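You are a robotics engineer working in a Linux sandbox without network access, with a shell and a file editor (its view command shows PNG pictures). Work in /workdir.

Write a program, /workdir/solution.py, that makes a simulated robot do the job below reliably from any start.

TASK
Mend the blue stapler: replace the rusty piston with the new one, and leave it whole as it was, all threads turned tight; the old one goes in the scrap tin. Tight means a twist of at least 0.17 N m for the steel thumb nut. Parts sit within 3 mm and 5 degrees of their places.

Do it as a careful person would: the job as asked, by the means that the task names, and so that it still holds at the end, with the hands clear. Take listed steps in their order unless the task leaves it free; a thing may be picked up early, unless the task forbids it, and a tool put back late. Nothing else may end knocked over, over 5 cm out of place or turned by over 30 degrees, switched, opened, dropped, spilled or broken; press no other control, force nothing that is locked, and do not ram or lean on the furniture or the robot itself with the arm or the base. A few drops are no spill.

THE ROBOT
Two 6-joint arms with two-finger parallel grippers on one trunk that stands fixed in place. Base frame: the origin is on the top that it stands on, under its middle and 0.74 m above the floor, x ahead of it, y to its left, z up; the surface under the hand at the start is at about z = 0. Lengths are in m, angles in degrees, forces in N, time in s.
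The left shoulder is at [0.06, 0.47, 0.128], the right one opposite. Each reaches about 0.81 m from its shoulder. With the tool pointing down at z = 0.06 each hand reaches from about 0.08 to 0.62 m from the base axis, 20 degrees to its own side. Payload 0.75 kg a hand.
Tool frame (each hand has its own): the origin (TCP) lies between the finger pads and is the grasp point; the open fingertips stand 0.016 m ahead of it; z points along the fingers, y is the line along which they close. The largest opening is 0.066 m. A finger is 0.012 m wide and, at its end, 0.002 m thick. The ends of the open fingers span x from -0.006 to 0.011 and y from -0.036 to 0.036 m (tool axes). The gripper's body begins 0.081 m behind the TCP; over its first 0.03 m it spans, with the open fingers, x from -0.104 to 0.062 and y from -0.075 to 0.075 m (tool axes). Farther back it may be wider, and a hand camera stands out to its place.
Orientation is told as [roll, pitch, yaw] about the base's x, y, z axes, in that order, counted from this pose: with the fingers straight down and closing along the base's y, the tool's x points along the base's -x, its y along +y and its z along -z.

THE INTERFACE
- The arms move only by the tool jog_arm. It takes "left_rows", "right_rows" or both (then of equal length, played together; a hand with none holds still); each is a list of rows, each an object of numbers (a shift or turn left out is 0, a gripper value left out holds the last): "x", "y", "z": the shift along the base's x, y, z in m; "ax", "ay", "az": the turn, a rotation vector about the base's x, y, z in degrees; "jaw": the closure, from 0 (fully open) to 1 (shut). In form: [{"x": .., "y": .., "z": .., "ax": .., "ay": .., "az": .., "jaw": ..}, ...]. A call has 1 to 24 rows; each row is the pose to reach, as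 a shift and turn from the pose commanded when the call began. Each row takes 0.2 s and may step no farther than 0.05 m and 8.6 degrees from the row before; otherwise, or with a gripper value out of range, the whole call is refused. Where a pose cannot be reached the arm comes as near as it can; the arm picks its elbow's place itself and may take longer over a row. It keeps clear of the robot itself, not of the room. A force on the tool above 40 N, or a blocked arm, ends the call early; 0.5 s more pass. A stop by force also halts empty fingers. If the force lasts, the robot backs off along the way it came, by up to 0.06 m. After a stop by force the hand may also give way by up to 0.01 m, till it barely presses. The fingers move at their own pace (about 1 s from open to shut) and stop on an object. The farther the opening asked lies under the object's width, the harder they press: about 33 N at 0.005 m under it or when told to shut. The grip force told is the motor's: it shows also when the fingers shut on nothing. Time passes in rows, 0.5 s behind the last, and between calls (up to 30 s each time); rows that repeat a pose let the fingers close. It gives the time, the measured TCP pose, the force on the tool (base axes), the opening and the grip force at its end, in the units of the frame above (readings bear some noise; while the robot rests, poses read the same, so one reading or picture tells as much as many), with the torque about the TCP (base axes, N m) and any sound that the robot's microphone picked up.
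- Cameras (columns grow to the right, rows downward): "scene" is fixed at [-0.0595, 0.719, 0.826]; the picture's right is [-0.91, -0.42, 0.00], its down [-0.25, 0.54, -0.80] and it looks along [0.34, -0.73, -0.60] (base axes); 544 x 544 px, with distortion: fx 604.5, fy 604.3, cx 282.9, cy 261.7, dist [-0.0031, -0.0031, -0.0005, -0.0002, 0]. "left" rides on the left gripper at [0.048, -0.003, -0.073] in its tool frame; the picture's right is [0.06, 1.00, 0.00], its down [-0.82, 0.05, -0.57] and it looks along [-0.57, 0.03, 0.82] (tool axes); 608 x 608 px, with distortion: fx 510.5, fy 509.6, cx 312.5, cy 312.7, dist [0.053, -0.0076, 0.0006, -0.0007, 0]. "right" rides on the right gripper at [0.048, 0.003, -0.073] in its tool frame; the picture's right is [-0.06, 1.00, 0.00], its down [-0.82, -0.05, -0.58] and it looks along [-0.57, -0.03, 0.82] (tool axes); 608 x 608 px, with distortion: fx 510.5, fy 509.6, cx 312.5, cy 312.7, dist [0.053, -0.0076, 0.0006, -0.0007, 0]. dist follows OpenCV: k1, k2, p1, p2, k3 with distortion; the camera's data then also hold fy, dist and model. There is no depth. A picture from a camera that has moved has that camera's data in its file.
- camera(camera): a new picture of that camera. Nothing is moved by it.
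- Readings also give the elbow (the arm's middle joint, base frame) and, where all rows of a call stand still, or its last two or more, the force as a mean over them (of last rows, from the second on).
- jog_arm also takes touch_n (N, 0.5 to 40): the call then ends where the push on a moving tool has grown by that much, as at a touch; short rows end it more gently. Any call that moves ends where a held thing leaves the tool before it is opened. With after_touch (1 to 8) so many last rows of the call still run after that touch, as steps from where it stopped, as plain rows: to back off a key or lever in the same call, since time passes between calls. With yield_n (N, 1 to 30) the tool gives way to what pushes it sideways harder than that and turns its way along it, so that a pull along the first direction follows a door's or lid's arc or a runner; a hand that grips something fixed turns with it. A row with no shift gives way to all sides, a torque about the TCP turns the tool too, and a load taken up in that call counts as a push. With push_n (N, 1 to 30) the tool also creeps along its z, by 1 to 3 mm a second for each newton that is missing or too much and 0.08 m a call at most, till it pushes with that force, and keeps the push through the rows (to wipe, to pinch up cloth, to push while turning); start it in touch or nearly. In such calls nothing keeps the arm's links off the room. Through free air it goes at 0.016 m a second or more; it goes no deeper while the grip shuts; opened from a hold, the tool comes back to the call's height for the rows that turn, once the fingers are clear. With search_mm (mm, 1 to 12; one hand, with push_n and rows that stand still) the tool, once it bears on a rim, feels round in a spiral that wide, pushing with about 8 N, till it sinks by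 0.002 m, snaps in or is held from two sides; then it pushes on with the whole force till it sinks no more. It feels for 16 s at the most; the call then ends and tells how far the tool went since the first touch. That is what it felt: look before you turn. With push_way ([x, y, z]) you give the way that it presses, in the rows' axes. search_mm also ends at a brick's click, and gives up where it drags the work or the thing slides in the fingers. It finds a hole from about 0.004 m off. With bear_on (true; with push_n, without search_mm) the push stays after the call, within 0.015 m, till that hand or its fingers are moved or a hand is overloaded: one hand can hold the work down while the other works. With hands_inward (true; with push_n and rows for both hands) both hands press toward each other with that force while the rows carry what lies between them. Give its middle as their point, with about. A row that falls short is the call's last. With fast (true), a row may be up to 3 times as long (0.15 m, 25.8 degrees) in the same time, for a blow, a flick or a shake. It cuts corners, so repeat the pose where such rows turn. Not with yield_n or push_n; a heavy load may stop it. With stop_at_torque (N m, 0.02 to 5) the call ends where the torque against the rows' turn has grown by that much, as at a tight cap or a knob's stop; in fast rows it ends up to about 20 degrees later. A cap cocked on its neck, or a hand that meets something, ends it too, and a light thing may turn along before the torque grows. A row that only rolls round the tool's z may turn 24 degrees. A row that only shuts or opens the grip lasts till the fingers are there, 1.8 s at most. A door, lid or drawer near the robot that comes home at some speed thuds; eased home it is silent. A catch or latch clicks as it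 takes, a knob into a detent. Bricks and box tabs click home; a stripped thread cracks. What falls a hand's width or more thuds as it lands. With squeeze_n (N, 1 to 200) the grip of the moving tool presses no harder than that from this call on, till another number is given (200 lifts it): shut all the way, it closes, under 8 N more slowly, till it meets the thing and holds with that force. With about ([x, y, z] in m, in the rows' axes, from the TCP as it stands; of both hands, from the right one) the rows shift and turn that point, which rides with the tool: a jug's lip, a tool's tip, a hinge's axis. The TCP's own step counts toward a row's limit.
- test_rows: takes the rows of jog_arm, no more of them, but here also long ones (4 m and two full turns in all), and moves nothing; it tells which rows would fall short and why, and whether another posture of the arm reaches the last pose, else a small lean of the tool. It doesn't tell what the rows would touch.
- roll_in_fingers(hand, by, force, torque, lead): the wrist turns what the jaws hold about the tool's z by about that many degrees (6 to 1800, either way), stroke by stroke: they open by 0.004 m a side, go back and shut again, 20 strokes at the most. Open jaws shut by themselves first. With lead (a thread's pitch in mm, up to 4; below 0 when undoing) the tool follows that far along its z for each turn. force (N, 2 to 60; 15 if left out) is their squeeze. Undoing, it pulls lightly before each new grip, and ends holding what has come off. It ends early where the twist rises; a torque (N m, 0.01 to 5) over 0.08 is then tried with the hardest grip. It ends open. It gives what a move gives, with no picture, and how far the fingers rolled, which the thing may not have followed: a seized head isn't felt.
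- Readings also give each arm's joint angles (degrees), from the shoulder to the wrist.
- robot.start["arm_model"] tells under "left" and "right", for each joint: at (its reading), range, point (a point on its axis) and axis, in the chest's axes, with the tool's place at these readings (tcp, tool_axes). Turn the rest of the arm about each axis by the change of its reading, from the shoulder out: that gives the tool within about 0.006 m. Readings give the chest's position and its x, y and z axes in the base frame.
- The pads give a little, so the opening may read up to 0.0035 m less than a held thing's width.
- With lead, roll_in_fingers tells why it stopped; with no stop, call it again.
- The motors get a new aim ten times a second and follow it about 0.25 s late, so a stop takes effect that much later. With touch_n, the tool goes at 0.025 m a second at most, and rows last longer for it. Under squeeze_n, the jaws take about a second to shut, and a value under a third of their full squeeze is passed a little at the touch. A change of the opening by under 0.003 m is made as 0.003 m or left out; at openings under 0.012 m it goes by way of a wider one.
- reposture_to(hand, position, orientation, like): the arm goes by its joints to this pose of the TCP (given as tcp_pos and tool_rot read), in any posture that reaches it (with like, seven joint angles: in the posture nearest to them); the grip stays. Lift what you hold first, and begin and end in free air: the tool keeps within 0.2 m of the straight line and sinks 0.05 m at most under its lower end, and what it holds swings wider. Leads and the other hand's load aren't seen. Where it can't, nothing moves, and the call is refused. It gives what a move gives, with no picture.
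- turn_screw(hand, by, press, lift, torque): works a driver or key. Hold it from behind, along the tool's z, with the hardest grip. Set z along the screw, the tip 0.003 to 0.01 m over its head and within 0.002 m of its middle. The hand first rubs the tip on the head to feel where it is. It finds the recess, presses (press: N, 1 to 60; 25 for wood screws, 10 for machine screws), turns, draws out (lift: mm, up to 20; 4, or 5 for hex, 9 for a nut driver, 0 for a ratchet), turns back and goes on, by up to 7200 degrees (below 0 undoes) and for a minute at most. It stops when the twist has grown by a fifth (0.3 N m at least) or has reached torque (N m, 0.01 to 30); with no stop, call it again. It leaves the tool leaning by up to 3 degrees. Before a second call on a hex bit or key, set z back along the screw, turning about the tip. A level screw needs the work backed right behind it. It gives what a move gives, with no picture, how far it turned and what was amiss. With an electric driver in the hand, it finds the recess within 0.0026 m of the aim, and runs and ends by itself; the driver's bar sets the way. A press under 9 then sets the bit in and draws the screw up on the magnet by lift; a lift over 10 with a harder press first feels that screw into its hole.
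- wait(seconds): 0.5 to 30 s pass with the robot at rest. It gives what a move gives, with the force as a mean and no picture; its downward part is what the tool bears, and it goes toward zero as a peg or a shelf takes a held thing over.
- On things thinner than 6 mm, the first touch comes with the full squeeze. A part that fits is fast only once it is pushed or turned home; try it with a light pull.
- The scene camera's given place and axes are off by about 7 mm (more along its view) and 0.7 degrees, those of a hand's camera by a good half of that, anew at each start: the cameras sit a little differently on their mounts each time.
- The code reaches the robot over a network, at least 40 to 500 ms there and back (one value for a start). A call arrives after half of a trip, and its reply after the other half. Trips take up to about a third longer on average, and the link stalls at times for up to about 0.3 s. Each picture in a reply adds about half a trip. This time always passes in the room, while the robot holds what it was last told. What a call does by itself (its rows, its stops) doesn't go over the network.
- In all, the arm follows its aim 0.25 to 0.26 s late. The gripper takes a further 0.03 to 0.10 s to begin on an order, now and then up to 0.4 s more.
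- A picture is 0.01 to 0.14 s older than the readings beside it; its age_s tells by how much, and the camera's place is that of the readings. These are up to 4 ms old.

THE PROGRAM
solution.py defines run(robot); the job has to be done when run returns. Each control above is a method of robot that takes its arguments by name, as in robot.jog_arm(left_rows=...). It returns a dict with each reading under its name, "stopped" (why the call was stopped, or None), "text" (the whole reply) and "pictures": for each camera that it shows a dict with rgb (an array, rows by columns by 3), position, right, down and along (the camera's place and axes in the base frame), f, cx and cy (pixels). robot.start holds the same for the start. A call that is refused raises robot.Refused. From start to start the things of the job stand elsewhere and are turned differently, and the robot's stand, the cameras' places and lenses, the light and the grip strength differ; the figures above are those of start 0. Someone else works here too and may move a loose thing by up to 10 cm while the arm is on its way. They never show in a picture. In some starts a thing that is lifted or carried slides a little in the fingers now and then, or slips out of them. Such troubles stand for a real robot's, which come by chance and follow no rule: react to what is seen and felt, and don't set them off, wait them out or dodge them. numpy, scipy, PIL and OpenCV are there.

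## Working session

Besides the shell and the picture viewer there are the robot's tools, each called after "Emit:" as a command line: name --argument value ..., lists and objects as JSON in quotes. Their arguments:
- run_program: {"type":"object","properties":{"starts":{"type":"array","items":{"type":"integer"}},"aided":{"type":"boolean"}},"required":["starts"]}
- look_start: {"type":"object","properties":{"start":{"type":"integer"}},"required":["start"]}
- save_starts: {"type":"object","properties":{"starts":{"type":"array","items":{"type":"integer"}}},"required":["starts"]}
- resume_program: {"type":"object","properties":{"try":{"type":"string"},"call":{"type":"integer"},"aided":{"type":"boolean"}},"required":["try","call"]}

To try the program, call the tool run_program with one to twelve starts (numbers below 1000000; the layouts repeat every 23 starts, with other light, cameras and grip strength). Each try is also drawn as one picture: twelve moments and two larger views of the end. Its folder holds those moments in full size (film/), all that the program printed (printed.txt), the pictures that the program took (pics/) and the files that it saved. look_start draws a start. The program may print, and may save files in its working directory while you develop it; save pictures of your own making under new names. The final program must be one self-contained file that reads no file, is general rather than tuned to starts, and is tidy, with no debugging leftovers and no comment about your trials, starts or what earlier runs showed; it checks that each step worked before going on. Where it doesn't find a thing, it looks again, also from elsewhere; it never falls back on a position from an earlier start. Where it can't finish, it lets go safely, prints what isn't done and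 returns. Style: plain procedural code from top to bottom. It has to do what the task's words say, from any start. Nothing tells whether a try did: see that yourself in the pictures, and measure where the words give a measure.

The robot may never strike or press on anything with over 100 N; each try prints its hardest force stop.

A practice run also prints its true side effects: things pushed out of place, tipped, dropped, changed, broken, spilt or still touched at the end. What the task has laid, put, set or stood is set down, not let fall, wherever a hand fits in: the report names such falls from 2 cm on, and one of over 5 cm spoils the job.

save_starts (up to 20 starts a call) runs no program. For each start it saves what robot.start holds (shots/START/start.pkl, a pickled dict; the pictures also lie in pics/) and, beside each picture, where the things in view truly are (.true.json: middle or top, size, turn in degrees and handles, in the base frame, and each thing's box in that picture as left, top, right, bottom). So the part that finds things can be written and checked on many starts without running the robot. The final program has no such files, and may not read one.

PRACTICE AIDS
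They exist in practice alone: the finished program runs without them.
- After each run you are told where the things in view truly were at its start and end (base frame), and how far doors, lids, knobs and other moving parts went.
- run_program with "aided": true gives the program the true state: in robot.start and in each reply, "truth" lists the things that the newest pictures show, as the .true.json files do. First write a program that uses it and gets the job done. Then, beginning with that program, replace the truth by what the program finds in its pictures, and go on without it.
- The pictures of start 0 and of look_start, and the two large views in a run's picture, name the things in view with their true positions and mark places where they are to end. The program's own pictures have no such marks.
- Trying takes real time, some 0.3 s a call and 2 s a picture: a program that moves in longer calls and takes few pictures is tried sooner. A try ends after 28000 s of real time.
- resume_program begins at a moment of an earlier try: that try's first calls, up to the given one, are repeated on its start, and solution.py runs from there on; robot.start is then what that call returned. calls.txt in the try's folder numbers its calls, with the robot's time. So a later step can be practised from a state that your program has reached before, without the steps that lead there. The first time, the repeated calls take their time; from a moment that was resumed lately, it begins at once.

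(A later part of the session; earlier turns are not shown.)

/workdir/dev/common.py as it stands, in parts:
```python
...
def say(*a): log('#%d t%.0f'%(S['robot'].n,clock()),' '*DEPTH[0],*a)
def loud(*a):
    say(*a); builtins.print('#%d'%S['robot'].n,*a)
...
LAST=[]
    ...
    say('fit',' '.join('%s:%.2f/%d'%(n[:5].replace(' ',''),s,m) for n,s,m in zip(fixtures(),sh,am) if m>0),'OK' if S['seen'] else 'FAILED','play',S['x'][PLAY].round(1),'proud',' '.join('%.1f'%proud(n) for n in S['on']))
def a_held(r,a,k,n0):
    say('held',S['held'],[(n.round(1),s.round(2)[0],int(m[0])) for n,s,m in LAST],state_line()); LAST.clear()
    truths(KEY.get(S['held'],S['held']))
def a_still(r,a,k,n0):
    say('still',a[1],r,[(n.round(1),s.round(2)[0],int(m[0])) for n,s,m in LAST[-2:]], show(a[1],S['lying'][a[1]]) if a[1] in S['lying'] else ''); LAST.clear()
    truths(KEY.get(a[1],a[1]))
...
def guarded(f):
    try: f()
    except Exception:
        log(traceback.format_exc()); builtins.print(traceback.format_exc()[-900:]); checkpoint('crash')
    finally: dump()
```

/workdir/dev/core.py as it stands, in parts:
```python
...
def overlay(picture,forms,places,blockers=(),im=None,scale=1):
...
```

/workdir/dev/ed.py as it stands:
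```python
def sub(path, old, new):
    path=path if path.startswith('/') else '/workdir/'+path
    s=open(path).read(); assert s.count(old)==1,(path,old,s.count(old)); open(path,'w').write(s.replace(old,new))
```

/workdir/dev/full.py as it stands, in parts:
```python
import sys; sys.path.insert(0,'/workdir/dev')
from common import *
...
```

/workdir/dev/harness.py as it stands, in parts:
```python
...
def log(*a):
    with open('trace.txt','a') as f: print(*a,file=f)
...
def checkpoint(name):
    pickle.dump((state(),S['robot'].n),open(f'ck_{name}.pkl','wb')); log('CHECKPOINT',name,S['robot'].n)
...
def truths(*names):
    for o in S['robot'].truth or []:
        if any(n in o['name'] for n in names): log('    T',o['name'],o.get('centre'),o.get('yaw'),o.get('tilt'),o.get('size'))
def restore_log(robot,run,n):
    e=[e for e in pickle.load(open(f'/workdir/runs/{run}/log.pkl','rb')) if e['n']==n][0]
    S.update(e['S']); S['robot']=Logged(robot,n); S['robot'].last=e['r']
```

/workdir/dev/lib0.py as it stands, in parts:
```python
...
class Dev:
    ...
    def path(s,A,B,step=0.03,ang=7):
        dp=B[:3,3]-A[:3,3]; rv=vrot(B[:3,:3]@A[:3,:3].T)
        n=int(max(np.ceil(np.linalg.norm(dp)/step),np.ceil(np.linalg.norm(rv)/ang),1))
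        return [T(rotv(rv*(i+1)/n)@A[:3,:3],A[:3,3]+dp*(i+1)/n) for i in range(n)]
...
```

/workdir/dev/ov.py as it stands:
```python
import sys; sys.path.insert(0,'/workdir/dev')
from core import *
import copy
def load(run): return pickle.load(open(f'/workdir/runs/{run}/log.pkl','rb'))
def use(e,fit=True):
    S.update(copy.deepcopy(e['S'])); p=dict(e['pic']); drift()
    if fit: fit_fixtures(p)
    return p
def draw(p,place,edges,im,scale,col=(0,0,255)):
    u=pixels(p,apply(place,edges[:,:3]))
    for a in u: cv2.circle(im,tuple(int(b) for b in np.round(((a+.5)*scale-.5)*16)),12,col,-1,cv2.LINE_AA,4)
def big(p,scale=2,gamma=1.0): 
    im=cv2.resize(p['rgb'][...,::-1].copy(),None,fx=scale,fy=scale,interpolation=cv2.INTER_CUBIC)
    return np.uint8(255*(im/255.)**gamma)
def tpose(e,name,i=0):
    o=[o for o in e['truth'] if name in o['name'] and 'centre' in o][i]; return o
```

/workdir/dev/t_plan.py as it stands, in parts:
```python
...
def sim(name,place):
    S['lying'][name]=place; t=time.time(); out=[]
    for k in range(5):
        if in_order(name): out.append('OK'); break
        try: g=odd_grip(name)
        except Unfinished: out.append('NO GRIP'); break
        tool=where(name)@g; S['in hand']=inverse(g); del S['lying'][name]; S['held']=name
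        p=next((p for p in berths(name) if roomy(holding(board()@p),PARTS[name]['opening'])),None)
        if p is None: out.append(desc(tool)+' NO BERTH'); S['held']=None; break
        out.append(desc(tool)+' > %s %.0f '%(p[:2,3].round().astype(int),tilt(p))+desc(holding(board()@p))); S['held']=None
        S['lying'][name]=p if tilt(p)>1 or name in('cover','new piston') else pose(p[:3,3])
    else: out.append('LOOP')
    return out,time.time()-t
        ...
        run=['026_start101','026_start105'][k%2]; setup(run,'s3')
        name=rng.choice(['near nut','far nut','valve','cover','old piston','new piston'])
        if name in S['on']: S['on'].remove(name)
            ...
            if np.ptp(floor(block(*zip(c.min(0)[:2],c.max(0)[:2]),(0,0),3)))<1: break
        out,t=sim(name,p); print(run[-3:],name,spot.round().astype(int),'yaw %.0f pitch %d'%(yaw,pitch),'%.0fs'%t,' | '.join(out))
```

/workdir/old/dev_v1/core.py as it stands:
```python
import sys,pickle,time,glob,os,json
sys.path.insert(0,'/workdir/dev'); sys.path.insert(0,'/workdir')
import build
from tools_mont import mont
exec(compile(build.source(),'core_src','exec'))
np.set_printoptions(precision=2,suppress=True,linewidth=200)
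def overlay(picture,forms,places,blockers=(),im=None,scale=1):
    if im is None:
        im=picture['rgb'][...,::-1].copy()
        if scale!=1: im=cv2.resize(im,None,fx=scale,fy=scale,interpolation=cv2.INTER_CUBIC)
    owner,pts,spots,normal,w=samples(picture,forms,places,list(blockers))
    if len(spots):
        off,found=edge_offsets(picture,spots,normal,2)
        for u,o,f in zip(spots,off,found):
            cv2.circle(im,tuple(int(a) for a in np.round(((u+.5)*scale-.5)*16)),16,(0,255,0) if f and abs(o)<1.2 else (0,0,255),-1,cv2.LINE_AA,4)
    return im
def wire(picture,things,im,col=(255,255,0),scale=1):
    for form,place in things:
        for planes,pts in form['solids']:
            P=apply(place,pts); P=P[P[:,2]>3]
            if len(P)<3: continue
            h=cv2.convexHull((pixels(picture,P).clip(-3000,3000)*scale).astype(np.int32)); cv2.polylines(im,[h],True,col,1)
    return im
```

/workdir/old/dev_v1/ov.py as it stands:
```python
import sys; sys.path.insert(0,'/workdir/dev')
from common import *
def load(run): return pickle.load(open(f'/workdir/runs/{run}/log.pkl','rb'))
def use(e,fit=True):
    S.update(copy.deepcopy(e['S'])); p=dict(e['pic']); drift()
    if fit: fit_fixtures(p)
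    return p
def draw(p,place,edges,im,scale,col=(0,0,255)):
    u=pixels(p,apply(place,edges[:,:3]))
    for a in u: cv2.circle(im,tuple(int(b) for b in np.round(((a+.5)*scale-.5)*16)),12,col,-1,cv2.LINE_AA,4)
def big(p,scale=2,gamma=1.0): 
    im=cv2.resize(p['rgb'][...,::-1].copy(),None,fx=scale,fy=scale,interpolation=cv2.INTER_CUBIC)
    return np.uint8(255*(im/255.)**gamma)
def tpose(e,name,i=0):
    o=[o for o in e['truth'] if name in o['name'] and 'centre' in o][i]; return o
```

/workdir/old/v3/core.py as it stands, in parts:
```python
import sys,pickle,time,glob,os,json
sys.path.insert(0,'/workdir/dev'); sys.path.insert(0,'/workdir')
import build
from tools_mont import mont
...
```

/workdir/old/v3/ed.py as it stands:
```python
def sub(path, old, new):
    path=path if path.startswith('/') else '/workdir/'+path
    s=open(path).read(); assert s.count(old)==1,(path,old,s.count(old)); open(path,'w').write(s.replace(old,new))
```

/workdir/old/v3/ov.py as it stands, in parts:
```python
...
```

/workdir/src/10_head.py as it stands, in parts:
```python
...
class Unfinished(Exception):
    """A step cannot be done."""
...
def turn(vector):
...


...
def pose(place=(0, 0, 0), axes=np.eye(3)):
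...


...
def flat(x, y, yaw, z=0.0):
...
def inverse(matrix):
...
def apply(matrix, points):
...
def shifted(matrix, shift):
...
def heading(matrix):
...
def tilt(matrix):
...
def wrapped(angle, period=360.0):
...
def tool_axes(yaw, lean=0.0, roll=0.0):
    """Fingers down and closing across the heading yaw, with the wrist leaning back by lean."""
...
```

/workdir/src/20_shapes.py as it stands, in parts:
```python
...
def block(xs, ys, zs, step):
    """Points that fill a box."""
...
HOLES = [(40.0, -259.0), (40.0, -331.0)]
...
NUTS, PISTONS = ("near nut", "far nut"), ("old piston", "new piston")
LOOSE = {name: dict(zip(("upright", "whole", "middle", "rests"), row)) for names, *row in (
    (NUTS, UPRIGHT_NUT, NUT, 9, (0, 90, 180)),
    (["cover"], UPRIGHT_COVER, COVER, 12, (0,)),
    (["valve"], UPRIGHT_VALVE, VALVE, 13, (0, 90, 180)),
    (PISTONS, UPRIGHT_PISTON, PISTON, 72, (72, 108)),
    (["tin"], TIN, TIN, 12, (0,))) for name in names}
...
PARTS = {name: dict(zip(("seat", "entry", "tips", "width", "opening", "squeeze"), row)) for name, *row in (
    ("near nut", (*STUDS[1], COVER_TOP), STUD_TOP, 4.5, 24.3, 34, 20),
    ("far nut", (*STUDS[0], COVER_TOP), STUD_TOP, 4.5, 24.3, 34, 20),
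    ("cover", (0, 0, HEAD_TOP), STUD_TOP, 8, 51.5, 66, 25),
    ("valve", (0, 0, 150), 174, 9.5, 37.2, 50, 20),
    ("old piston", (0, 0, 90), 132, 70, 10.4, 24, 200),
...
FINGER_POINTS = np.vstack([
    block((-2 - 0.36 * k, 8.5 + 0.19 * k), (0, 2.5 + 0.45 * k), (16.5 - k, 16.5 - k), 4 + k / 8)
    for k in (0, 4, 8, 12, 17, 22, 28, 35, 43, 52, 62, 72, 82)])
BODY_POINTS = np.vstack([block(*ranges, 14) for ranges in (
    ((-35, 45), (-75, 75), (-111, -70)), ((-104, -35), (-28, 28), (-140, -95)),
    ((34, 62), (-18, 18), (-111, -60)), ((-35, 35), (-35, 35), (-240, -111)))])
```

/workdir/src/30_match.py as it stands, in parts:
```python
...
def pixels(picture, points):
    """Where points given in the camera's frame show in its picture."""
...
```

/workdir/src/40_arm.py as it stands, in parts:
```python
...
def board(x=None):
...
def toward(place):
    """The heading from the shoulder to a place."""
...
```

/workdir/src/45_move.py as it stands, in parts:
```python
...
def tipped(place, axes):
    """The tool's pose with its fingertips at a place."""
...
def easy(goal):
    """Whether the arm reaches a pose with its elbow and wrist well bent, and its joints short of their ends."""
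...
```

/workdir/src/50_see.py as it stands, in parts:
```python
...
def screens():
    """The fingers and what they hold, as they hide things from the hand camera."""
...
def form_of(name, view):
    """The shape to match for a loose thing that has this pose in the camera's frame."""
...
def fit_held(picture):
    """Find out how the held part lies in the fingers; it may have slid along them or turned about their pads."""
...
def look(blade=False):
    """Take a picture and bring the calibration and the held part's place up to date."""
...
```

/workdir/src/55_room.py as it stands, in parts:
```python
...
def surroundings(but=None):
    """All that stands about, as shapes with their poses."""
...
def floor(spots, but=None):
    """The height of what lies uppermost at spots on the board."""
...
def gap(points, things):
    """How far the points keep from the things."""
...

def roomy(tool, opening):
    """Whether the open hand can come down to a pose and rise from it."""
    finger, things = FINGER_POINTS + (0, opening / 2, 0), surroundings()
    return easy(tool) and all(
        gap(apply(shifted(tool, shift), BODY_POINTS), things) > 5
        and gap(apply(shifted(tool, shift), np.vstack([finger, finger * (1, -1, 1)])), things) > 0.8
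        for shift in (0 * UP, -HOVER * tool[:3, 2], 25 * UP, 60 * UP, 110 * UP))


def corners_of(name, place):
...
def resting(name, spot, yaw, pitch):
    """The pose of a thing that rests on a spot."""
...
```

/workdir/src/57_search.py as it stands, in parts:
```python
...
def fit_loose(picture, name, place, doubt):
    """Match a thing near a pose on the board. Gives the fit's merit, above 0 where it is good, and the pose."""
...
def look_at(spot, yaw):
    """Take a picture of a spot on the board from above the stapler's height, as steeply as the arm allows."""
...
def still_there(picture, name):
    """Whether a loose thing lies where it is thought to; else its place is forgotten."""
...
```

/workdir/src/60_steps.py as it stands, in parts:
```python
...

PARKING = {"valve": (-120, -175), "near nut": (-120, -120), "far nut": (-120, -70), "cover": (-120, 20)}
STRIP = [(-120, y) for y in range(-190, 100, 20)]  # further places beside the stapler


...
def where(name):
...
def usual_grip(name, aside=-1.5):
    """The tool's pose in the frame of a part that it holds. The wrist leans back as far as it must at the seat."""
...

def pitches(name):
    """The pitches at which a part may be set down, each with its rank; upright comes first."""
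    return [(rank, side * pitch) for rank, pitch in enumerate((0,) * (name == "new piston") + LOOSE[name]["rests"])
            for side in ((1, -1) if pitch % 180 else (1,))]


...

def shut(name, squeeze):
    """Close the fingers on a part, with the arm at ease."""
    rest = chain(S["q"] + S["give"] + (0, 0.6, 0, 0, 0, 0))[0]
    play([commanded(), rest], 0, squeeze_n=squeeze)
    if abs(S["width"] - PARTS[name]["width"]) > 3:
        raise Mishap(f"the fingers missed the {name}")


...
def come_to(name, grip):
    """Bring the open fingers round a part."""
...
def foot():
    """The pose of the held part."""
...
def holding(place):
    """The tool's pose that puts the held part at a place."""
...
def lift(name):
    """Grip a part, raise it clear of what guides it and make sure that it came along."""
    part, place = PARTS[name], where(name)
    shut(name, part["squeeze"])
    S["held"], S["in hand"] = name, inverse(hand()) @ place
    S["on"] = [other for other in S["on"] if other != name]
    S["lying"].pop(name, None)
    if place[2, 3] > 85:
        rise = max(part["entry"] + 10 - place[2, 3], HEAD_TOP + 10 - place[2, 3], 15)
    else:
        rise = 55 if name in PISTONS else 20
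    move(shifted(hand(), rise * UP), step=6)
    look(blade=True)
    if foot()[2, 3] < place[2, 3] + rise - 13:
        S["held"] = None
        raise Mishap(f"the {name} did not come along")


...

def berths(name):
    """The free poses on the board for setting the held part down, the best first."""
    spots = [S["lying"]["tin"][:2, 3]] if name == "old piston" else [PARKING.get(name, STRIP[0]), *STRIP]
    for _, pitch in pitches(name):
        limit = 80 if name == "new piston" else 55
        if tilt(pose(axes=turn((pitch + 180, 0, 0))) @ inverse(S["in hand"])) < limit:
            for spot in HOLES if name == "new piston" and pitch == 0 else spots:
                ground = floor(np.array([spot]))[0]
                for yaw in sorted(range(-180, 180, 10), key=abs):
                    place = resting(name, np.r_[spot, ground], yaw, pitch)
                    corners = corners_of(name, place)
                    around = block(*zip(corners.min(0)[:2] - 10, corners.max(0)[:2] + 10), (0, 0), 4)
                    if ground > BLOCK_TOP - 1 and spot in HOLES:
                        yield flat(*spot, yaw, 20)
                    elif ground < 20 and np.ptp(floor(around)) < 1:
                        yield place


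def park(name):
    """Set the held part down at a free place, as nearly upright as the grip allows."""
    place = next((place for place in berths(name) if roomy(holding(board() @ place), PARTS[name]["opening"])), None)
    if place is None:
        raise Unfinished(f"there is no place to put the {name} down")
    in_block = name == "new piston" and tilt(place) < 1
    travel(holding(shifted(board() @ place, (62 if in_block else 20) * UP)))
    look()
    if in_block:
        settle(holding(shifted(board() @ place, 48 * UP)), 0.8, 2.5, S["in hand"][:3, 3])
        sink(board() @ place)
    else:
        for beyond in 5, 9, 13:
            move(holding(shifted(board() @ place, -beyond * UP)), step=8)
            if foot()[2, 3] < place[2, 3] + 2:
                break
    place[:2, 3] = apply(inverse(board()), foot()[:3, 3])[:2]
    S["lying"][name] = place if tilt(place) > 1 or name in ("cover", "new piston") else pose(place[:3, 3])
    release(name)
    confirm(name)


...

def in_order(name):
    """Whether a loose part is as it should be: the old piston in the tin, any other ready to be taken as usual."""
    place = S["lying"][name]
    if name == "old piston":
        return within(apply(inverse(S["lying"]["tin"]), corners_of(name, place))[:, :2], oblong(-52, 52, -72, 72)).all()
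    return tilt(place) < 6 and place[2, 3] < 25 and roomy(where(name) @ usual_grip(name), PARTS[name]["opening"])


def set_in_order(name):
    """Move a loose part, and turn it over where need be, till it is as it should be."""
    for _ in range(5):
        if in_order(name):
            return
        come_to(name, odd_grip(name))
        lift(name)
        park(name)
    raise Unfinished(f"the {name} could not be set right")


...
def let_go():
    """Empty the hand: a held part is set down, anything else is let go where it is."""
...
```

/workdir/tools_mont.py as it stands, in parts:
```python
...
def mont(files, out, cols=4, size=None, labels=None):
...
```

```bash
cd /workdir; python3 - <<'EOF'
import sys; sys.path.insert(0,'/workdir/dev')
from ed import sub
s=open('src/60_steps.py').read()
a=s.index('def pitches(name):'); b=s.index('def shut(name')
s=s[:a]+'''def grips(name, place, pitch):
    """The grips that have room on a part at a place of the board and let it be set down at a pitch, the best first.

    Each is the tool's pose in the part's frame, after that has been spun about its axis by the angle given with it.
    """
    middle, opening, options = LOOSE[name]["middle"] * UP, PARTS[name]["opening"], []
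    ground, place = floor(apply(place, [middle]), name)[0], board() @ place
    for lean in range(-175, 185, 5):
        later = abs(abs(lean) - pitch)
        for spin in range(0, 360, 180 if name == "cover" else 10) if later < SLANT[name in PISTONS] else []:
            tool = place @ flat(0, 0, spin) @ tipped(middle, tool_axes(90, lean)) @ pose((-3, 0, 4.5))
            if tool[2, 2] < -0.5 and abs(tool[2, 1]) < 0.45:
                tool = shifted(tool, np.clip(ground + 1.5 - apply(tool, finger_points(opening))[:, 2].min(), 0, 5) * UP)
                aside = abs(wrapped(heading(tool) - 180 - toward(place[:3, 3])))
                cost = later ** 2 + (180 - tilt(tool)) ** 2 + 4000 * abs(tool[2, 1]) + 300 * tool[2, 0] + aside
                options.append((cost, spin, tool))
    for _, spin, tool in sorted(options, key=lambda option: option[0]):
        if roomy(tool, opening, name):
            yield inverse(place @ flat(0, 0, spin)) @ tool, spin


def free_poses(name, pitch):
    """Poses at a pitch in which a part may rest at a free place, from its own place on outward."""
    if name == "new piston" and pitch == 0:
        yield from (flat(*hole, yaw, 20) for hole in HOLES for yaw in YAWS)
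        return
    home = S["lying"]["tin"][:2, 3] if name == "old piston" else np.array(PARKING[name])
    for spot in [home] + sorted(STRIP * (name != "old piston"), key=lambda spot: np.linalg.norm(spot - home)):
        ground = floor(np.array([spot]), name)[0]
        for yaw in YAWS if ground < 20 else []:
            place = resting(name, np.r_[spot, ground], yaw, pitch)
            corners = corners_of(name, place)
            if np.ptp(floor(block(*zip(corners.min(0)[:2] - 8, corners.max(0)[:2] + 8), (0, 0), 4), name)) < 1:
                yield place


def berth(name, grip, pitch):
    """A pose on the board where a part can be set down at a pitch with this grip and be taken on from there, or None."""
    better = [other for other in PITCHES[name] if other < pitch]
    for side in (1, -1) if pitch % 180 else (1,):
        if tilt(pose(axes=turn((side * pitch + 180, 0, 0))) @ grip) < SLANT[name in PISTONS] + 4:
            for place in free_poses(name, side * pitch):
                if roomy(board() @ place @ grip, PARTS[name]["opening"], name) and (
                        any(grips(name, place, better[-1])) if better else in_order(name, place)):
                    return place
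    return None


def odd_grip(name):
    """A grip on a part, however it lies, with which it can be set down most nearly upright."""
    for pitch in PITCHES[name]:
        for _, (grip, spin) in zip(range(6), grips(name, S["lying"][name], pitch)):
            if berth(name, grip, pitch) is not None:
                S["lying"][name] = S["lying"][name] @ flat(0, 0, spin)
                return grip
    raise Unfinished(f"the {name} lies where the hand cannot take it")


'''+s[b:]
a=s.index('def berths(name):'); b=s.index('    in_block = name')
s=s[:a]+'''def park(name):
    """Set the held part down at a free place, as nearly upright as the grip allows."""
    places = (berth(name, inverse(S["in hand"]), pitch) for pitch in PITCHES[name])
    place = next((place for place in places if place is not None), None)
    if place is None:
        raise Unfinished(f"there is no place to put the {name} down")
'''+s[b:]
s=s.replace('''PARKING = {"valve": (-120, -175), "near nut": (-120, -120), "far nut": (-120, -70), "cover": (-120, 20)}
STRIP = [(-120, y) for y in range(-190, 100, 20)]  # further places beside the stapler
''','''PARKING = {"valve": (-120, -175), "near nut": (-120, -120), "far nut": (-120, -70), "cover": (-120, 20),
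           "new piston": (-120, -120)}
STRIP = [(-120, y) for y in range(-190, 160, 20)] + [(95, y) for y in range(-360, -180, 30)]  # further free places
YAWS = sorted(range(-180, 180, 10), key=abs)
PITCHES = {name: LOOSE[name]["rests"] for name in PARTS} | {"new piston": (0, 108)}  # for setting down
SLANT = (51, 71)  # how far the hand may slant to set down a small part, and a piston
''')
s=s.replace('''def in_order(name):
    """Whether a loose part is as it should be: the old piston in the tin, any other ready to be taken as usual."""
    place = S["lying"][name]
''','''def in_order(name, place):
    """Whether a part is well placed: the old piston in the tin, any other ready to be taken as usual."""
''').replace('''roomy(where(name) @ usual_grip(name), PARTS[name]["opening"])''','''roomy(board() @ place @ usual_grip(name), PARTS[name]["opening"], name)''').replace('if in_order(name):','if in_order(name, S["lying"][name]):')
open('src/60_steps.py','w').write(s)
sub('src/20_shapes.py','(72, 108)','(108,)')
sub('src/55_room.py','''def roomy(tool, opening):
    """Whether the open hand can come down to a pose and rise from it."""
    finger, things = FINGER_POINTS + (0, opening / 2, 0), surroundings()
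    return easy(tool) and all(
        gap(apply(shifted(tool, shift), BODY_POINTS), things) > 5
        and gap(apply(shifted(tool, shift), np.vstack([finger, finger * (1, -1, 1)])), things) > 0.8
''','''def finger_points(opening):
    return np.vstack([(FINGER_POINTS + (0, opening / 2, 0)) * (1, side, 1) for side in (-1, 1)])


def roomy(tool, opening, but=None):
    """Whether the open hand can come down to a pose and rise from it."""
    things = surroundings(but)
    return easy(tool) and all(
        gap(apply(shifted(tool, shift), finger_points(opening)), things) > 0.8
        and gap(apply(shifted(tool, shift), BODY_POINTS), things) > 5
''')
s=open('dev/t_plan.py').read()
s=s.replace("in_order(name):","in_order(name,S['lying'][name]):").replace("p=next((p for p in berths(name) if roomy(holding(board()@p),PARTS[name]['opening'])),None)","p=next((p for p in (berth(name,g,k) for k in PITCHES[name]) if p is not None),None)")
s=s.replace("name=rng.choice(['near nut','far nut','valve','cover','old piston','new piston'])","name=rng.choice(sys.argv[3].split(',') if len(sys.argv)>3 else ['near nut','far nut','valve','cover','old piston','new piston'])")
s=s.replace("' | '.join(out))","' | '.join(out),flush=True)")
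open('dev/t_plan.py','w').write(s)
EOF
cd dev; (timeout 500 python3 t_plan.py 1 14 > /tmp/a.txt & timeout 500 python3 t_plan.py 2 14 > /tmp/b.txt; wait); cat /tmp/a.txt /tmp/b.txt | cut -c1-250
```

```text
101 valve [ -72 -197   12] yaw 162 pitch 90 1s slant 20+ q [ 20  31 -34] > [-120 -185] 90 slant 20+ q [ 25  34 -48] | slant 40- q [ -9  93 -11] > [-120 -175] 0 slant 50+ q [  89   46 -137] | OK
105 far nut [-151  -47   12] yaw 0 pitch 0 0s OK
101 near nut [ -96 -138   12] yaw 0 pitch 0 1s slant  0- q [   4   53 -124] > [-120 -120] 0 slant  0- q [  4  54 -19] | OK
105 near nut [-191 -101    0] yaw -107 pitch 90 0s slant 46+ q [-53  64 151] > [-120 -120] 0 slant 45- q [-32  90 -32] | OK
101 cover [-68 106  12] yaw 81 pitch 0 0s OK
105 far nut [-69 -59  12] yaw 0 pitch 0 2s slant 15- q [-20  56 -93] > [-120  -70] 0 slant 15- q [ -8  77 -19] | OK
101 far nut [-120   37   36] yaw 0 pitch 0 0s slant  0- q [ 4 73  8] > [-120  -70] 0 slant  0- q [  4  58 -17] | OK
105 valve [ -77 -235   16] yaw 10 pitch 90 1s slant 44+ q [  74   38 -152] > [-120 -175] 0 slant 50- q [-40  83 -32] | OK
101 new piston [-206   -1    0] yaw 151 pitch 108 8s slant 18- q [ 9 89 21] > [-80 122] 108 slant 18- q [-14  89 -79] | slant 43+ q [-38  96 106] > [  40 -259] 0 slant 65- q [94 60 43] | OK
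105 valve [-191 -111    0] yaw 0 pitch 0 0s slant  0- q [-2 51 43] > [-120 -175] 0 slant  0- q [ -2  52 -33] | OK
101 valve [-139 -171   12] yaw 0 pitch 0 0s OK
105 near nut [-188  107    0] yaw -74 pitch 90 1s slant  0- q [-2 79 64] > [-120 -113] 90 slant  0- q [ -2  55 -28] | slant 40+ q [  72   28 -108] > [-120 -120] 0 slant 50- q [-61  63 -42] | OK
101 valve [-119    7   36] yaw 8 pitch 90 0s slant 45+ q [ 76  27 -94] > [-120 -175] 0 slant 45- q [-23  86 -24] | OK
105 cover [-208 -138    0] yaw 180 pitch 0 0s NO GRIP
101 new piston [-204   10    0] yaw -16 pitch 108 23s slant 10+ q [16 54 -1] > [-85  90] 108 slant  3+ q [  1  87 114] | slant 39+ q [-34  98 124] > [  40 -259] 0 slant 70- q [98 65 36] | OK
105 far nut [-80  59  12] yaw 171 pitch 90 2s NO GRIP
101 valve [-124   33   36] yaw 0 pitch 180 1s slant 45+ q [-69  24 100] > [-124 -165] 90 slant 45- q [-19  91 -20] | slant 45+ q [  71   49 -127] > [-120 -175] 0 slant 45- q [-23  86 -24] | OK
105 valve [-194 -243    0] yaw 0 pitch 0 0s slant  0- q [-2 45 32] > [-120 -175] 0 slant  0- q [ -2  52 -33] | OK
101 new piston [-196  -83    0] yaw -4 pitch 108 1s slant 39- q [99 23 75] > [  40 -259] 0 slant 70+ q [-90  65 151] | OK
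105 old piston [-208 -140    0] yaw -176 pitch 108 0s slant  2+ q [ -1  48 -19] > [ -95 -326] 108 slant  2+ q [  0  48 -49] | OK
101 cover [-131   43   12] yaw -34 pitch 0 0s OK
105 old piston [-204   77    0] yaw 21 pitch 108 0s slant  3+ q [  0  64 -33] > [ -95 -244] 108 slant  3+ q [  1  47 -60] | OK
101 near nut [-70  99  12] yaw 0 pitch 180 31s slant 50+ q [-46  84 112] > [-118 -137] 90 slant 40- q [78 34 66] | slant 41+ q [ -7  98 155] > [-120 -120] 0 slant 50- q [-51  68 -37] | OK
105 cover [-119    6   12] yaw 141 pitch 0 1s slant  0- q [-2 67 18] > [-120   20] 0 slant  0- q [ -2  69 -20] | OK
101 far nut [-128  105   12] yaw 76 pitch 90 1s slant  0- q [  4  82 -85] > [-120  -63] 90 slant  0- q [  4  58 -17] | slant 40+ q [  84   21 -100] > [-120  -70] 0 slant 50- q [-56  64 -43] | OK
105 near nut [ -69 -151   12] yaw 0 pitch 180 4s NO GRIP
101 far nut [-149 -141   12] yaw 0 pitch 0 0s OK
105 new piston [-104   86   12] yaw -83 pitch 108 1s slant 52+ q [-52  89  89] > [  40 -259] 0 slant 60- q [81 54 51] | OK
```

```bash
cd /workdir; python3 - <<'EOF'
import sys; sys.path.insert(0,'/workdir/dev')
from ed import sub
sub('src/60_steps.py','    look(blade=True)\n    if foot()','    look(blade=tilt(place) < 20)\n    if foot()')
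sub('dev/common.py',"def a_held(r,a,k,n0):\n    say('held',S['held'],[(n.round(1),s.round(2)[0],int(m[0])) for n,s,m in LAST]","def fits(l): return ' '.join('%s %.2f/%d'%(n.round(1),s[0],m[0]) for n,s,m in l)\ndef a_held(r,a,k,n0):\n    say('held',S['held'],fits(LAST)")
sub('dev/common.py',"[(n.round(1),s.round(2)[0],int(m[0])) for n,s,m in LAST[-2:]]","fits(LAST[-2:])")
sub('dev/harness.py',"""    for o in S['robot'].truth or []:
        if any(n in o['name'] for n in names): log('    T',o['name'],o.get('centre'),o.get('yaw'),o.get('tilt'),o.get('size'))""","""    log('      T',*['%s %s y%s t%s;'%(o['name'][-8:],np.round(1000*np.array(o['centre'])).astype(int),o.get('yaw'),o.get('tilt')) for o in S['robot'].truth or [] if 'centre' in o and any(n in o['name'] for n in names)])""")
EOF
cat > solution.py <<'EOF'
import sys; sys.path.insert(0,'/workdir/dev')
from common import *
def high():
    for spot,yaw in (((-120,-120,0),90),((-120,-120,0),60),((-100,-20,0),90),((-100,-220,0),60),((-60,-120,0),120)):
        look_at(np.array(spot,float),yaw); say('HIGH'); truths('nut','valve','new p')
def run(robot):
    def go():
        restore_log(robot,'027_start101',398); S['seen']=[]
        core.confirm=lambda name: (lambda keep,p: name in S['on'] or still_there(p,name) or S['lying'].__setitem__(name,keep))(S['lying'].get(name),look())
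        high()
        P,io,rs=dict(PITCHES),core.in_order,core.resting
        core.in_order=lambda *a: True
        core.resting=lambda n,s,y,p: shifted(rs(n,s,y,p),UP*(4.5 if p==180 else 0))
        for name,target in (('far nut',180),('valve',180),('new piston',108)):
            try:
                PITCHES[name]=(target,)
                come_to(name,core.odd_grip(name)); lift(name); park(name); checkpoint('n%d'%S['robot'].n)
                if target==180: S['lying'][name]=rs(name,np.r_[S['lying'][name][:2,3],12],0,180)
            except (Mishap,Unfinished) as e:
                loud('EXC',e); PITCHES.update(P); let_go()
        PITCHES.update(P); core.in_order,core.resting=io,rs
        high(); checkpoint('odd')
        for name in ('far nut','valve','new piston'):
            try: set_in_order(name)
            except (Mishap,Unfinished) as e:
                loud('EXC',e); let_go()
    guarded(go)
EOF
```

```text
(no output)
```

Emit:
resume_program --try "027_start101" --call 398 --aided true

```text
start 101: the program ran to its end; ended at 837 s after 193 calls; force stops 0; side effects: none; picture: runs/028_start101/film.png
truly, at the start (base frame, m): new piston middle [0.36, -0.289, 0.062], turned -90.0 degrees; stapler head cover middle [0.32, -0.03, 0.169], turned -90.0 degrees; steel thumb nut middle [0.32, 0.004, 0.188], turned -90.0 degrees; steel thumb nut middle [0.32, -0.064, 0.188], turned -90.0 degrees; scrap tin top [0.225, -0.315, 0.016], turned -90.0 degrees; scrap tin middle [0.225, -0.315, 0.025], turned -90.0 degrees; clamped air stapler middle [0.32, -0.099, 0.103], turned -90.0 degrees; seat foam middle [0.48, 0.6, 0.032]; service board middle [0.3, -0.08, 0.031], turned -90.0 degrees; bare seat pad middle [0.48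, 0.6, 0.008], turned -94.0 degrees; stapler leaflet middle [0.586, -0.12, 0.133], turned -90.0 degrees; staple strip middle [0.57, -0.364, 0.009], turned -88.0 degrees
truly, at the end (base frame, m): new piston middle [0.36, -0.289, 0.062], turned -90.0 degrees; head valve middle [0.2, -0.206, 0.022], turned -103.0 degrees; stapler head cover middle [0.201, -0.01, 0.024], turned 100.0 degrees; steel thumb nut middle [0.199, -0.101, 0.019], turned 127.0 degrees; steel thumb nut middle [0.202, -0.15, 0.019], turned 91.0 degrees; rusty piston middle [0.32, -0.031, 0.132], turned -90.0 degrees; scrap tin middle [0.222, -0.316, 0.025], turned -87.0 degrees; service board middle [0.3, -0.08, 0.031], turned -90.0 degrees; clamped air stapler middle [0.32, -0.1, 0.103], turned -90.0 degrees; seat foam middle [0.48, 0.6, 0.032]; stapler leaflet middle [0.586, -0.12, 0.133], turned -90.0 degrees; bare seat pad middle [0.48, 0.6, 0.008], turned -94.0 degrees; staple box middle [0.57, -0.39, 0.014], turned -90.0 degrees; staple strip middle [0.574, -0.39, 0.009], turned -91.0 degrees; staple strip middle [0.578, -0.416, 0.009], turned -87.0 degrees
#465 EXC the new piston lies where the hand cannot take it
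```

```bash
cd /workdir; grep -v " fit " runs/028_start101/trace.txt | cut -c1-210 | grep -v "< \(odd\|come\|lift\|release\|let\)\|> \(odd\|release\|lift\)" | sed -n '12,150p'
```

```text
#418 t584   still far nut True [ 0.1  0.3  0.1  0.   0.  -0.1] 0.92/127 board [-121.3  -62.3   24.1] tilt 90 axis -80 base-mid [ 206. -104.   24.]
      T humb nut [200 -99  25] y10.0 t90; humb nut [ 202 -150   19] y91.0 t0;
#421 t587   still far nut True [-0.2  0.3  0.3  0.1  0.   0.3] 0.94/147 board [-121.5  -62.1   24.4] tilt 90 axis -80 base-mid [ 206. -103.   24.]
      T humb nut [200 -99  25] y10.0 t90; humb nut [ 202 -150   19] y91.0 t0;
#423 t589   settled in 2 err [-0.3 -0.8 -1.4] give [ 0.  -1.4 -0.2  0.   0.1 -0. ]
#424 t590   shut far nut 20  tips [-119.6  -72.2   18.2] lean [  7.3 -39.8] w 23.7 F [-1.3, -4.5, 0.5]
#425 t592   moved foot [-121.8  -62.3   41.4] tilt [ 10.5 -56.3] yaw 10.5 w 23.7 F [0.1, 0.7, -2.9]
#427 t593   held far nut [ 0.1  0.4 -0.1  0.1  0.1 -0.2] 0.95/129 foot [-122.2  -62.3   42.2] tilt [ 10.6 -56.3] yaw 10.7 w 23.7 F [-0.9, 0.5, -2.3]
      T humb nut [ 199 -100   42] y11.0 t90; humb nut [ 202 -150   19] y91.0 t0;
#427 t593  > park far nut
#429 t598   roll 86 q6 65.3 lead 0.91 twist -0.02 foot [-120.3  -67.1  234.8] tilt [-30.3 -27.6] yaw -80.6 w 23.7 F [1.0, -2.0, -2.2]
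#433 t603   held far nut [-0.   0.  -0.   0.  -0.1 -0. ] 0.95/129 foot [-119.5  -69.9   49.8] tilt [-0.1  0.4] yaw -50.3 w 23.7 F [-0.3, 0.6, 0.9]
      T humb nut [ 200 -101   43] y-81.0 t180; humb nut [ 202 -150   19] y91.0 t0;
#438 t609   still far nut True [-6.6 -4.2 -0.3 -0.   0.   0. ] 0.39/173 [ 0.1  0.4 -4.7  0.2 -0.2 -0. ] 0.81/175 board [-119.7  -68.7   25.9] tilt 180 axis 41 base-mid [ 206. -103.   19.]
      T humb nut [200 -99  19] y-82.0 t180; humb nut [ 202 -150   19] y91.0 t0;
#438 t609  < park far nut  tips [-114.   -64.5   46.8] lean [30.9 27.1] w 33.6 F [0.4, 0.7, -2.4]
CHECKPOINT n438 438
#438 t609  > come_to valve 
#444 t619   still valve True [ 0.1  0.  -0.2  0.1  0.  -0.1] 0.71/170 board [-119.7 -165.3   30.5] tilt 90 axis -90 base-mid [ 206. -209.   30.]
      T ad valve [ 200 -205   31] y-180.0 t90;
#447 t622   still valve True [ 0.1 -0.  -0.2  0.1  0.   0.1] 0.66/203 board [-119.7 -165.3   30.2] tilt 90 axis -90 base-mid [ 206. -209.   30.]
      T ad valve [ 200 -205   31] y-180.0 t90;
#450 t626   settled in 3 err [0.1 0.8 0.4] give [ 0.  -1.2 -0.  -0.  -0.   0.1]
#451 t627   shut valve 20  tips [-119.1 -178.4   24.8] lean [  0.2 -36.8] w 36.5 F [-0.6, 0.7, 1.0]
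#452 t629   moved foot [-119.8 -166.2   49.2] tilt [  0.4 -57.3] yaw 0.4 w 36.5 F [0.5, 0.2, -2.9]
#454 t630   held valve [-1.1 -0.1  1.6  0.  -0.1 -0. ] 0.75/183 foot [-119.6 -166.1   47.6] tilt [  0.4 -57.3] yaw 0.4 w 36.5 F [0.4, 0.2, -2.5]
      T ad valve [ 200 -206   49] y-179.0 t90;
#454 t630  > park valve
#460 t641   held valve [-0.  -0.   0.   0.  -0.1 -0.1] 0.79/183 foot [-119.  -177.1   55.4] tilt [0.  0.1] yaw 10.1 w 36.5 F [1.0, 0.3, 0.7]
      T ad valve [ 201 -209   46] y134.0 t179;
#465 t646   still valve True [-0.6 -9.1 -0.3  0.1  0.  -0. ] 0.29/204 [ 0.2 -1.1 -4.4 -0.   0.1  0. ] 0.80/198 board [-117.6 -173.3   31.1] tilt 180 axis -175 base-mid [ 208. -207.   22.]
      T ad valve [ 203 -204   22] y132.0 t180;
#465 t646  < park valve  tips [-118.3 -167.9   51.5] lean [-6.9 43.7] w 49.6 F [2.1, -0.6, -2.4]
CHECKPOINT n465 465
#465 t646  EXC the new piston lies where the hand cannot take it
#465 t646  > let_go 
#470 t672  HIGH
      T w piston [ 360 -289   62] y-90.0 t0; ad valve [ 203 -204   22] y132.0 t180; humb nut [200 -99  19] y-82.0 t180; humb nut [ 202 -150   19] y91.0 t0;
#473 t676  HIGH
      T w piston [ 360 -289   62] y-90.0 t0; ad valve [ 203 -204   22] y132.0 t180; humb nut [200 -99  19] y-82.0 t180; humb nut [ 202 -150   19] y91.0 t0;
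#476 t679  HIGH
      T w piston [ 360 -289   62] y-90.0 t0; ad valve [ 203 -204   22] y132.0 t180; humb nut [200 -99  19] y-82.0 t180; humb nut [ 202 -150   19] y91.0 t0;
#479 t682  HIGH
      T w piston [ 360 -289   62] y-90.0 t0; ad valve [ 203 -204   22] y132.0 t180; humb nut [200 -99  19] y-82.0 t180; humb nut [ 202 -150   19] y91.0 t0;
#482 t686  HIGH
      T w piston [ 360 -289   62] y-90.0 t0; ad valve [ 203 -204   22] y132.0 t180; humb nut [200 -99  19] y-82.0 t180; humb nut [ 202 -150   19] y91.0 t0;
CHECKPOINT odd 482
#482 t686  > set_in_order far nut
#482 t686   > come_to far nut 
#487 t694    still far nut True [-0.1  0.2 -0.1  0.  -0.   0. ] 0.83/127 board [-119.8  -68.5   26. ] tilt 180 axis 30 base-mid [ 206. -102.   19.]
      T humb nut [200 -99  19] y-82.0 t180; humb nut [ 202 -150   19] y91.0 t0;
#490 t698    still far nut True [ 0.2 -0.2 -0.5 -0.   0.  -0. ] 0.91/129 board [-119.7  -68.7   25.5] tilt 180 axis -37 base-mid [ 206. -103.   18.]
      T humb nut [200 -99  19] y-82.0 t180; humb nut [ 202 -150   19] y91.0 t0;
#494 t702    settled in 4 err [-0.6  0.6  0.8] give [ 0.1 -1.1 -0.1 -0.3  0.1  0.4]
#495 t704    shut far nut 20  tips [-115.9  -63.8   20.6] lean [30.6 26.5] w 23.7 F [-0.3, -0.3, 0.1]
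#496 t706    moved foot [-119.6  -69.2   47.8] tilt [-0.1 -0. ] yaw -50.0 w 23.7 F [0.3, -0.3, -3.2]
#498 t707    held far nut [-1.5  1.2  0.1  0.  -0.5  0. ] 0.91/135 foot [-119.3  -67.4   49.6] tilt [0.4 0.4] yaw -50.1 w 23.7 F [0.4, 0.0, -3.1]
      T humb nut [200 -98  43] y-82.0 t180; humb nut [ 202 -150   19] y91.0 t0;
#498 t707   > park far nut
#500 t711    roll -77 q6 -10.9 lead -0.22 twist 0.00 foot [-120.9  -70.   228.8] tilt [ 42.5 -15. ] yaw 21.4 w 23.7 F [-0.3, 1.1, -1.1]
#504 t717    held far nut [ 0.   0.  -0.1  0.   0.2 -0.1] 0.91/134 foot [-121.6  -63.9   45.6] tilt [  0.4 -57.3] yaw 0.4 w 23.7 F [-1.3, -5.3, 0.0]
      T humb nut [ 198 -101   45] y1.0 t89; humb nut [ 202 -150   19] y91.0 t0;
#509 t722    still far nut True [-1.8 -0.   0.1  0.1 -0.  -0.2] 0.86/127 board [-121.6  -63.1   24.6] tilt 90 axis -90 base-mid [ 204. -104.   25.]
      T humb nut [ 198 -100   25] y0.0 t90; humb nut [ 202 -150   19] y91.0 t0;
#509 t722   < park far nut  tips [-118.7  -70.7   35.9] lean [ -0.1 -41.6] w 33.8 F [-0.1, -0.6, -1.7]
#509 t722   > come_to far nut 
#515 t733    still far nut True [-0.2  0.4 -0.   0.1 -0.   0.4] 0.88/46 board [-121.8  -62.7   24.6] tilt 90 axis -90 base-mid [ 204. -104.   25.]
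      T humb nut [ 198 -100   25] y0.0 t90; humb nut [ 202 -150   19] y91.0 t0;
#518 t736    still far nut True [ 0.   0.3 -0.1  0.   0.   0. ] 0.91/61 board [-121.8  -62.4   24.6] tilt 90 axis -90 base-mid [ 204. -103.   25.]
      T humb nut [ 198 -100   25] y0.0 t90; humb nut [ 202 -150   19] y91.0 t0;
#524 t742    settled in 6 err [-0.  -0.3  1.2] give [-0.  -1.1 -0.2  0.4  0.1 -0.3]
#525 t744    shut far nut 20  tips [-120.4  -66.    25.4] lean [-0.  36.9] w 23.9 F [0.7, 0.5, 0.2]
#526 t746    moved foot [-122.2  -62.5   46.6] tilt [  0.2 -57.3] yaw 0.2 w 23.9 F [-0.1, 0.3, -2.3]
#528 t747    held far nut [-0.8 -1.  -0.6  0.1 -1.  -0.4] 1.00/61 foot [-121.1  -61.8   48.3] tilt [  0.4 -57.3] yaw 0.4 w 23.9 F [-0.3, 0.2, -2.4]
      T humb nut [199 -99  48] y-1.0 t91; humb nut [ 202 -150   19] y91.0 t0;
#528 t747   > park far nut
#530 t750    roll -34 q6 -72.5 lead -0.10 twist 0.05 foot [-124.7  -64.1  223.4] tilt [ 25.  -51.5] yaw 27.1 w 23.9 F [-0.3, 1.1, -2.6]
#534 t757    held far nut [-0.1 -0.1  0.2  0.1  0.7  0.2] 1.00/61 foot [-121.8  -72.6   31.1] tilt [-0.   0.1] yaw 89.9 w 23.9 F [0.5, -0.5, 0.6]
      T humb nut [ 198 -103   38] y127.0 t0; humb nut [ 202 -150   19] y91.0 t0;
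#539 t762    still far nut True [-0.1 -0.  -0.1  0.   0.   0. ] 1.00/51 board [-121.4  -71.2   11.9] tilt 0 axis -19 base-mid [ 205. -105.   19.]
      T humb nut [ 199 -101   19] y127.0 t0; humb nut [ 202 -150   19] y91.0 t0;
#539 t762   < park far nut  tips [-119.8  -72.4   38. ] lean [44.1 -0.1] w 33.8 F [-0.3, 0.6, -2.9]
#539 t762  < set_in_order far nut  tips [-119.8  -72.4   38. ] lean [44.1 -0.1] w 33.8 F [-0.3, 0.6, -2.9]
#539 t762  > set_in_order valve
#539 t762   > come_to valve 
#545 t773    still valve True [-0.1  0.3 -0.1 -0.   0.   0. ] 0.80/151 board [-117.7 -173.    31. ] tilt 180 axis -164 base-mid [ 207. -207.   21.]
      T ad valve [ 203 -204   22] y132.0 t180;
#548 t777    still valve True [ 0.2  0.5  0.1  0.  -0.  -0. ] 0.76/113 board [-117.5 -172.4   31.1] tilt 180 axis -164 base-mid [ 208. -206.   22.]
      T ad valve [ 203 -204   22] y132.0 t180;
#550 t779    settled in 2 err [-0.2 -0.5  0.8] give [ 0.2 -1.  -0.2  0.5 -0.1 -0.3]
#551 t781    shut valve 20  tips [-115.8 -166.7   21.1] lean [-0.  40.6] w 37.0 F [0.9, 1.0, 0.4]
#552 t783    moved foot [-116.  -170.7   54.4] tilt [0.5 0.5] yaw 0.0 w 37.0 F [-0.5, 0.7, -2.6]
#554 t784    held valve [-1.1 -1.3 -0.1  0.1 -0.5 -0.3] 0.71/201 foot [-114.2 -169.8   55.6] tilt [0.8 1.1] yaw 0.2 w 37.0 F [0.2, 0.8, -3.1]
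      T ad valve [ 205 -201   46] y132.0 t179;
#554 t784   > park valve
#560 t794    held valve [-0.  -0.1  0.   0.   0.1 -0.1] 0.78/201 foot [-123.5 -162.6   49.8] tilt [ 19.8 -53.8] yaw 20.2 w 37.0 F [0.2, 0.5, 1.3]
      T ad valve [ 199 -202   51] y-160.0 t90;
#565 t800    still valve True [-3.9 -1.2 -0.2 -0.  -0.   0. ] 0.62/186 [-3.8 -1.4 -1.3  0.2  0.1  0.1] 0.70/185 board [-128.8 -165.5   29.8] tilt 90 axis -70 base-mid [ 201. -209.   30.]
      T ad valve [ 194 -204   31] y-160.0 t90;
#565 t800   < park valve  tips [-123.2 -172.1   42.1] lean [ 13.4 -38. ] w 50.0 F [0.8, 0.6, -2.4]
#565 t800   > come_to valve 
#571 t811    still valve True [-1.   1.8  0.7 -0.2 -0.1 -1.1] 0.92/74 board [-129.5 -163.6   30.4] tilt 90 axis -71 base-mid [ 200. -207.   30.]
      T ad valve [ 194 -204   31] y-160.0 t90;
#574 t814    still valve True [ 0.3 -0.7  0.5 -0.1 -0.  -0.8] 0.82/88 board [-129.  -164.2   31. ] tilt 90 axis -72 base-mid [ 200. -208.   31.]
      T ad valve [ 194 -204   31] y-160.0 t90;
#576 t816    settled in 2 err [-0.4  0.7  0. ] give [ 0.  -1.  -0.2  0.5 -0.1 -0.4]
#577 t818    shut valve 20  tips [-127.5 -171.    30.2] lean [-13.   38.4] w 36.5 F [-0.2, -1.4, -0.2]
#578 t820    moved foot [-127.5 -163.8   53.1] tilt [ 17.8 -54.5] yaw 18.1 w 36.5 F [-0.2, -0.6, -3.4]
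#580 t821    held valve [-0.4  1.1  0.5  0.3 -0.2  1. ] 0.80/95 foot [-128.2 -163.7   53.4] tilt [ 17.  -54.7] yaw 17.3 w 36.5 F [0.7, 0.1, -4.0]
      T ad valve [ 195 -204   53] y-162.0 t90;
#580 t821   > park valve
#586 t832    held valve [ 0.2 -0.1 -0.3  0.1 -1.2  0.1] 0.80/96 foot [-119.6 -174.4   31.1] tilt [ 1.3 -1.1] yaw 20.2 w 36.5 F [0.0, 0.9, 1.4]
      T ad valve [ 200 -205   41] y-102.0 t2;
#591 t837    still valve True [ 0.3  0.  -0.2  0.1  0.1  0. ] 0.83/91 board [-119.6 -175.    11.8] tilt 0 axis -62 base-mid [ 206. -209.   21.]
      T ad valve [ 200 -206   22] y-103.0 t0;
#591 t837   < park valve  tips [-120.2 -176.1   38.6] lean [ 12.9 -39.4] w 50.4 F [-0.4, -0.7, -2.2]
#591 t837  < set_in_order valve  tips [-120.2 -176.1   38.6] lean [ 12.9 -39.4] w 50.4 F [-0.4, -0.7, -2.2]
#591 t837  > set_in_order new piston
#591 t837  < set_in_order new piston  tips [-120.2 -176.1   38.6] lean [ 12.9 -39.4] w 50.4 F [-0.4, -0.7, -2.2]
```

```bash
cd /workdir; python3 - <<'EOF'
import pickle
for r in ('027_start101','028_start101'):
    last=None
    for e in pickle.load(open(f'runs/{r}/log.pkl','rb')):
        t=[(o['centre'],o['yaw']) for o in e['truth'] if 'tin' in o['name'] and 'centre' in o]
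        if t and t!=last: print(r,e['n'],t); last=t
EOF
cat > /tmp/v.py <<'EOF'
import sys; sys.path.insert(0,'/workdir/dev')
from ov import *
ims=[];labs=[]
L={e['n']:e for e in load('028_start101')}
for name,ns in (('far nut',(470,487,490,498)),('valve',(444,447,470,545,548,565,574,591))):
    for n in ns:
        e=L[n]; p=use(e)
        if name in S['lying']:
            pl=S['lying'][name]
            for d in RESTING,ASKEW: m,pl=fit_loose(p,name,pl,d)
            v=eye()@board()@pl
        else: fit_held(p); v=eye()@foot()
        im=overlay(p,[form_of(name,v)],[v],screens()[:2],scale=3); u=pixels(p,apply(v,(0,0,9))).astype(int)*3; r=3*int(510*(20 if 'nut' in name else 28)/v[2,3])
        ims.append(cv2.copyMakeBorder(im,900,900,900,900,0)[u[1]+900-r:u[1]+900+r,u[0]+900-r:u[0]+900+r]); labs.append(str(n))
mont(ims,'/workdir/tmp/m.png',4,400,labs)
EOF
python3 /tmp/v.py
```

```text
027_start101 219 [([0.225, -0.315, 0.025], -90.0)]
028_start101 402 [([0.225, -0.315, 0.025], -90.0)]
028_start101 465 [([0.221, -0.316, 0.025], -87.0)]
028_start101 509 [([0.222, -0.316, 0.025], -87.0)]
```

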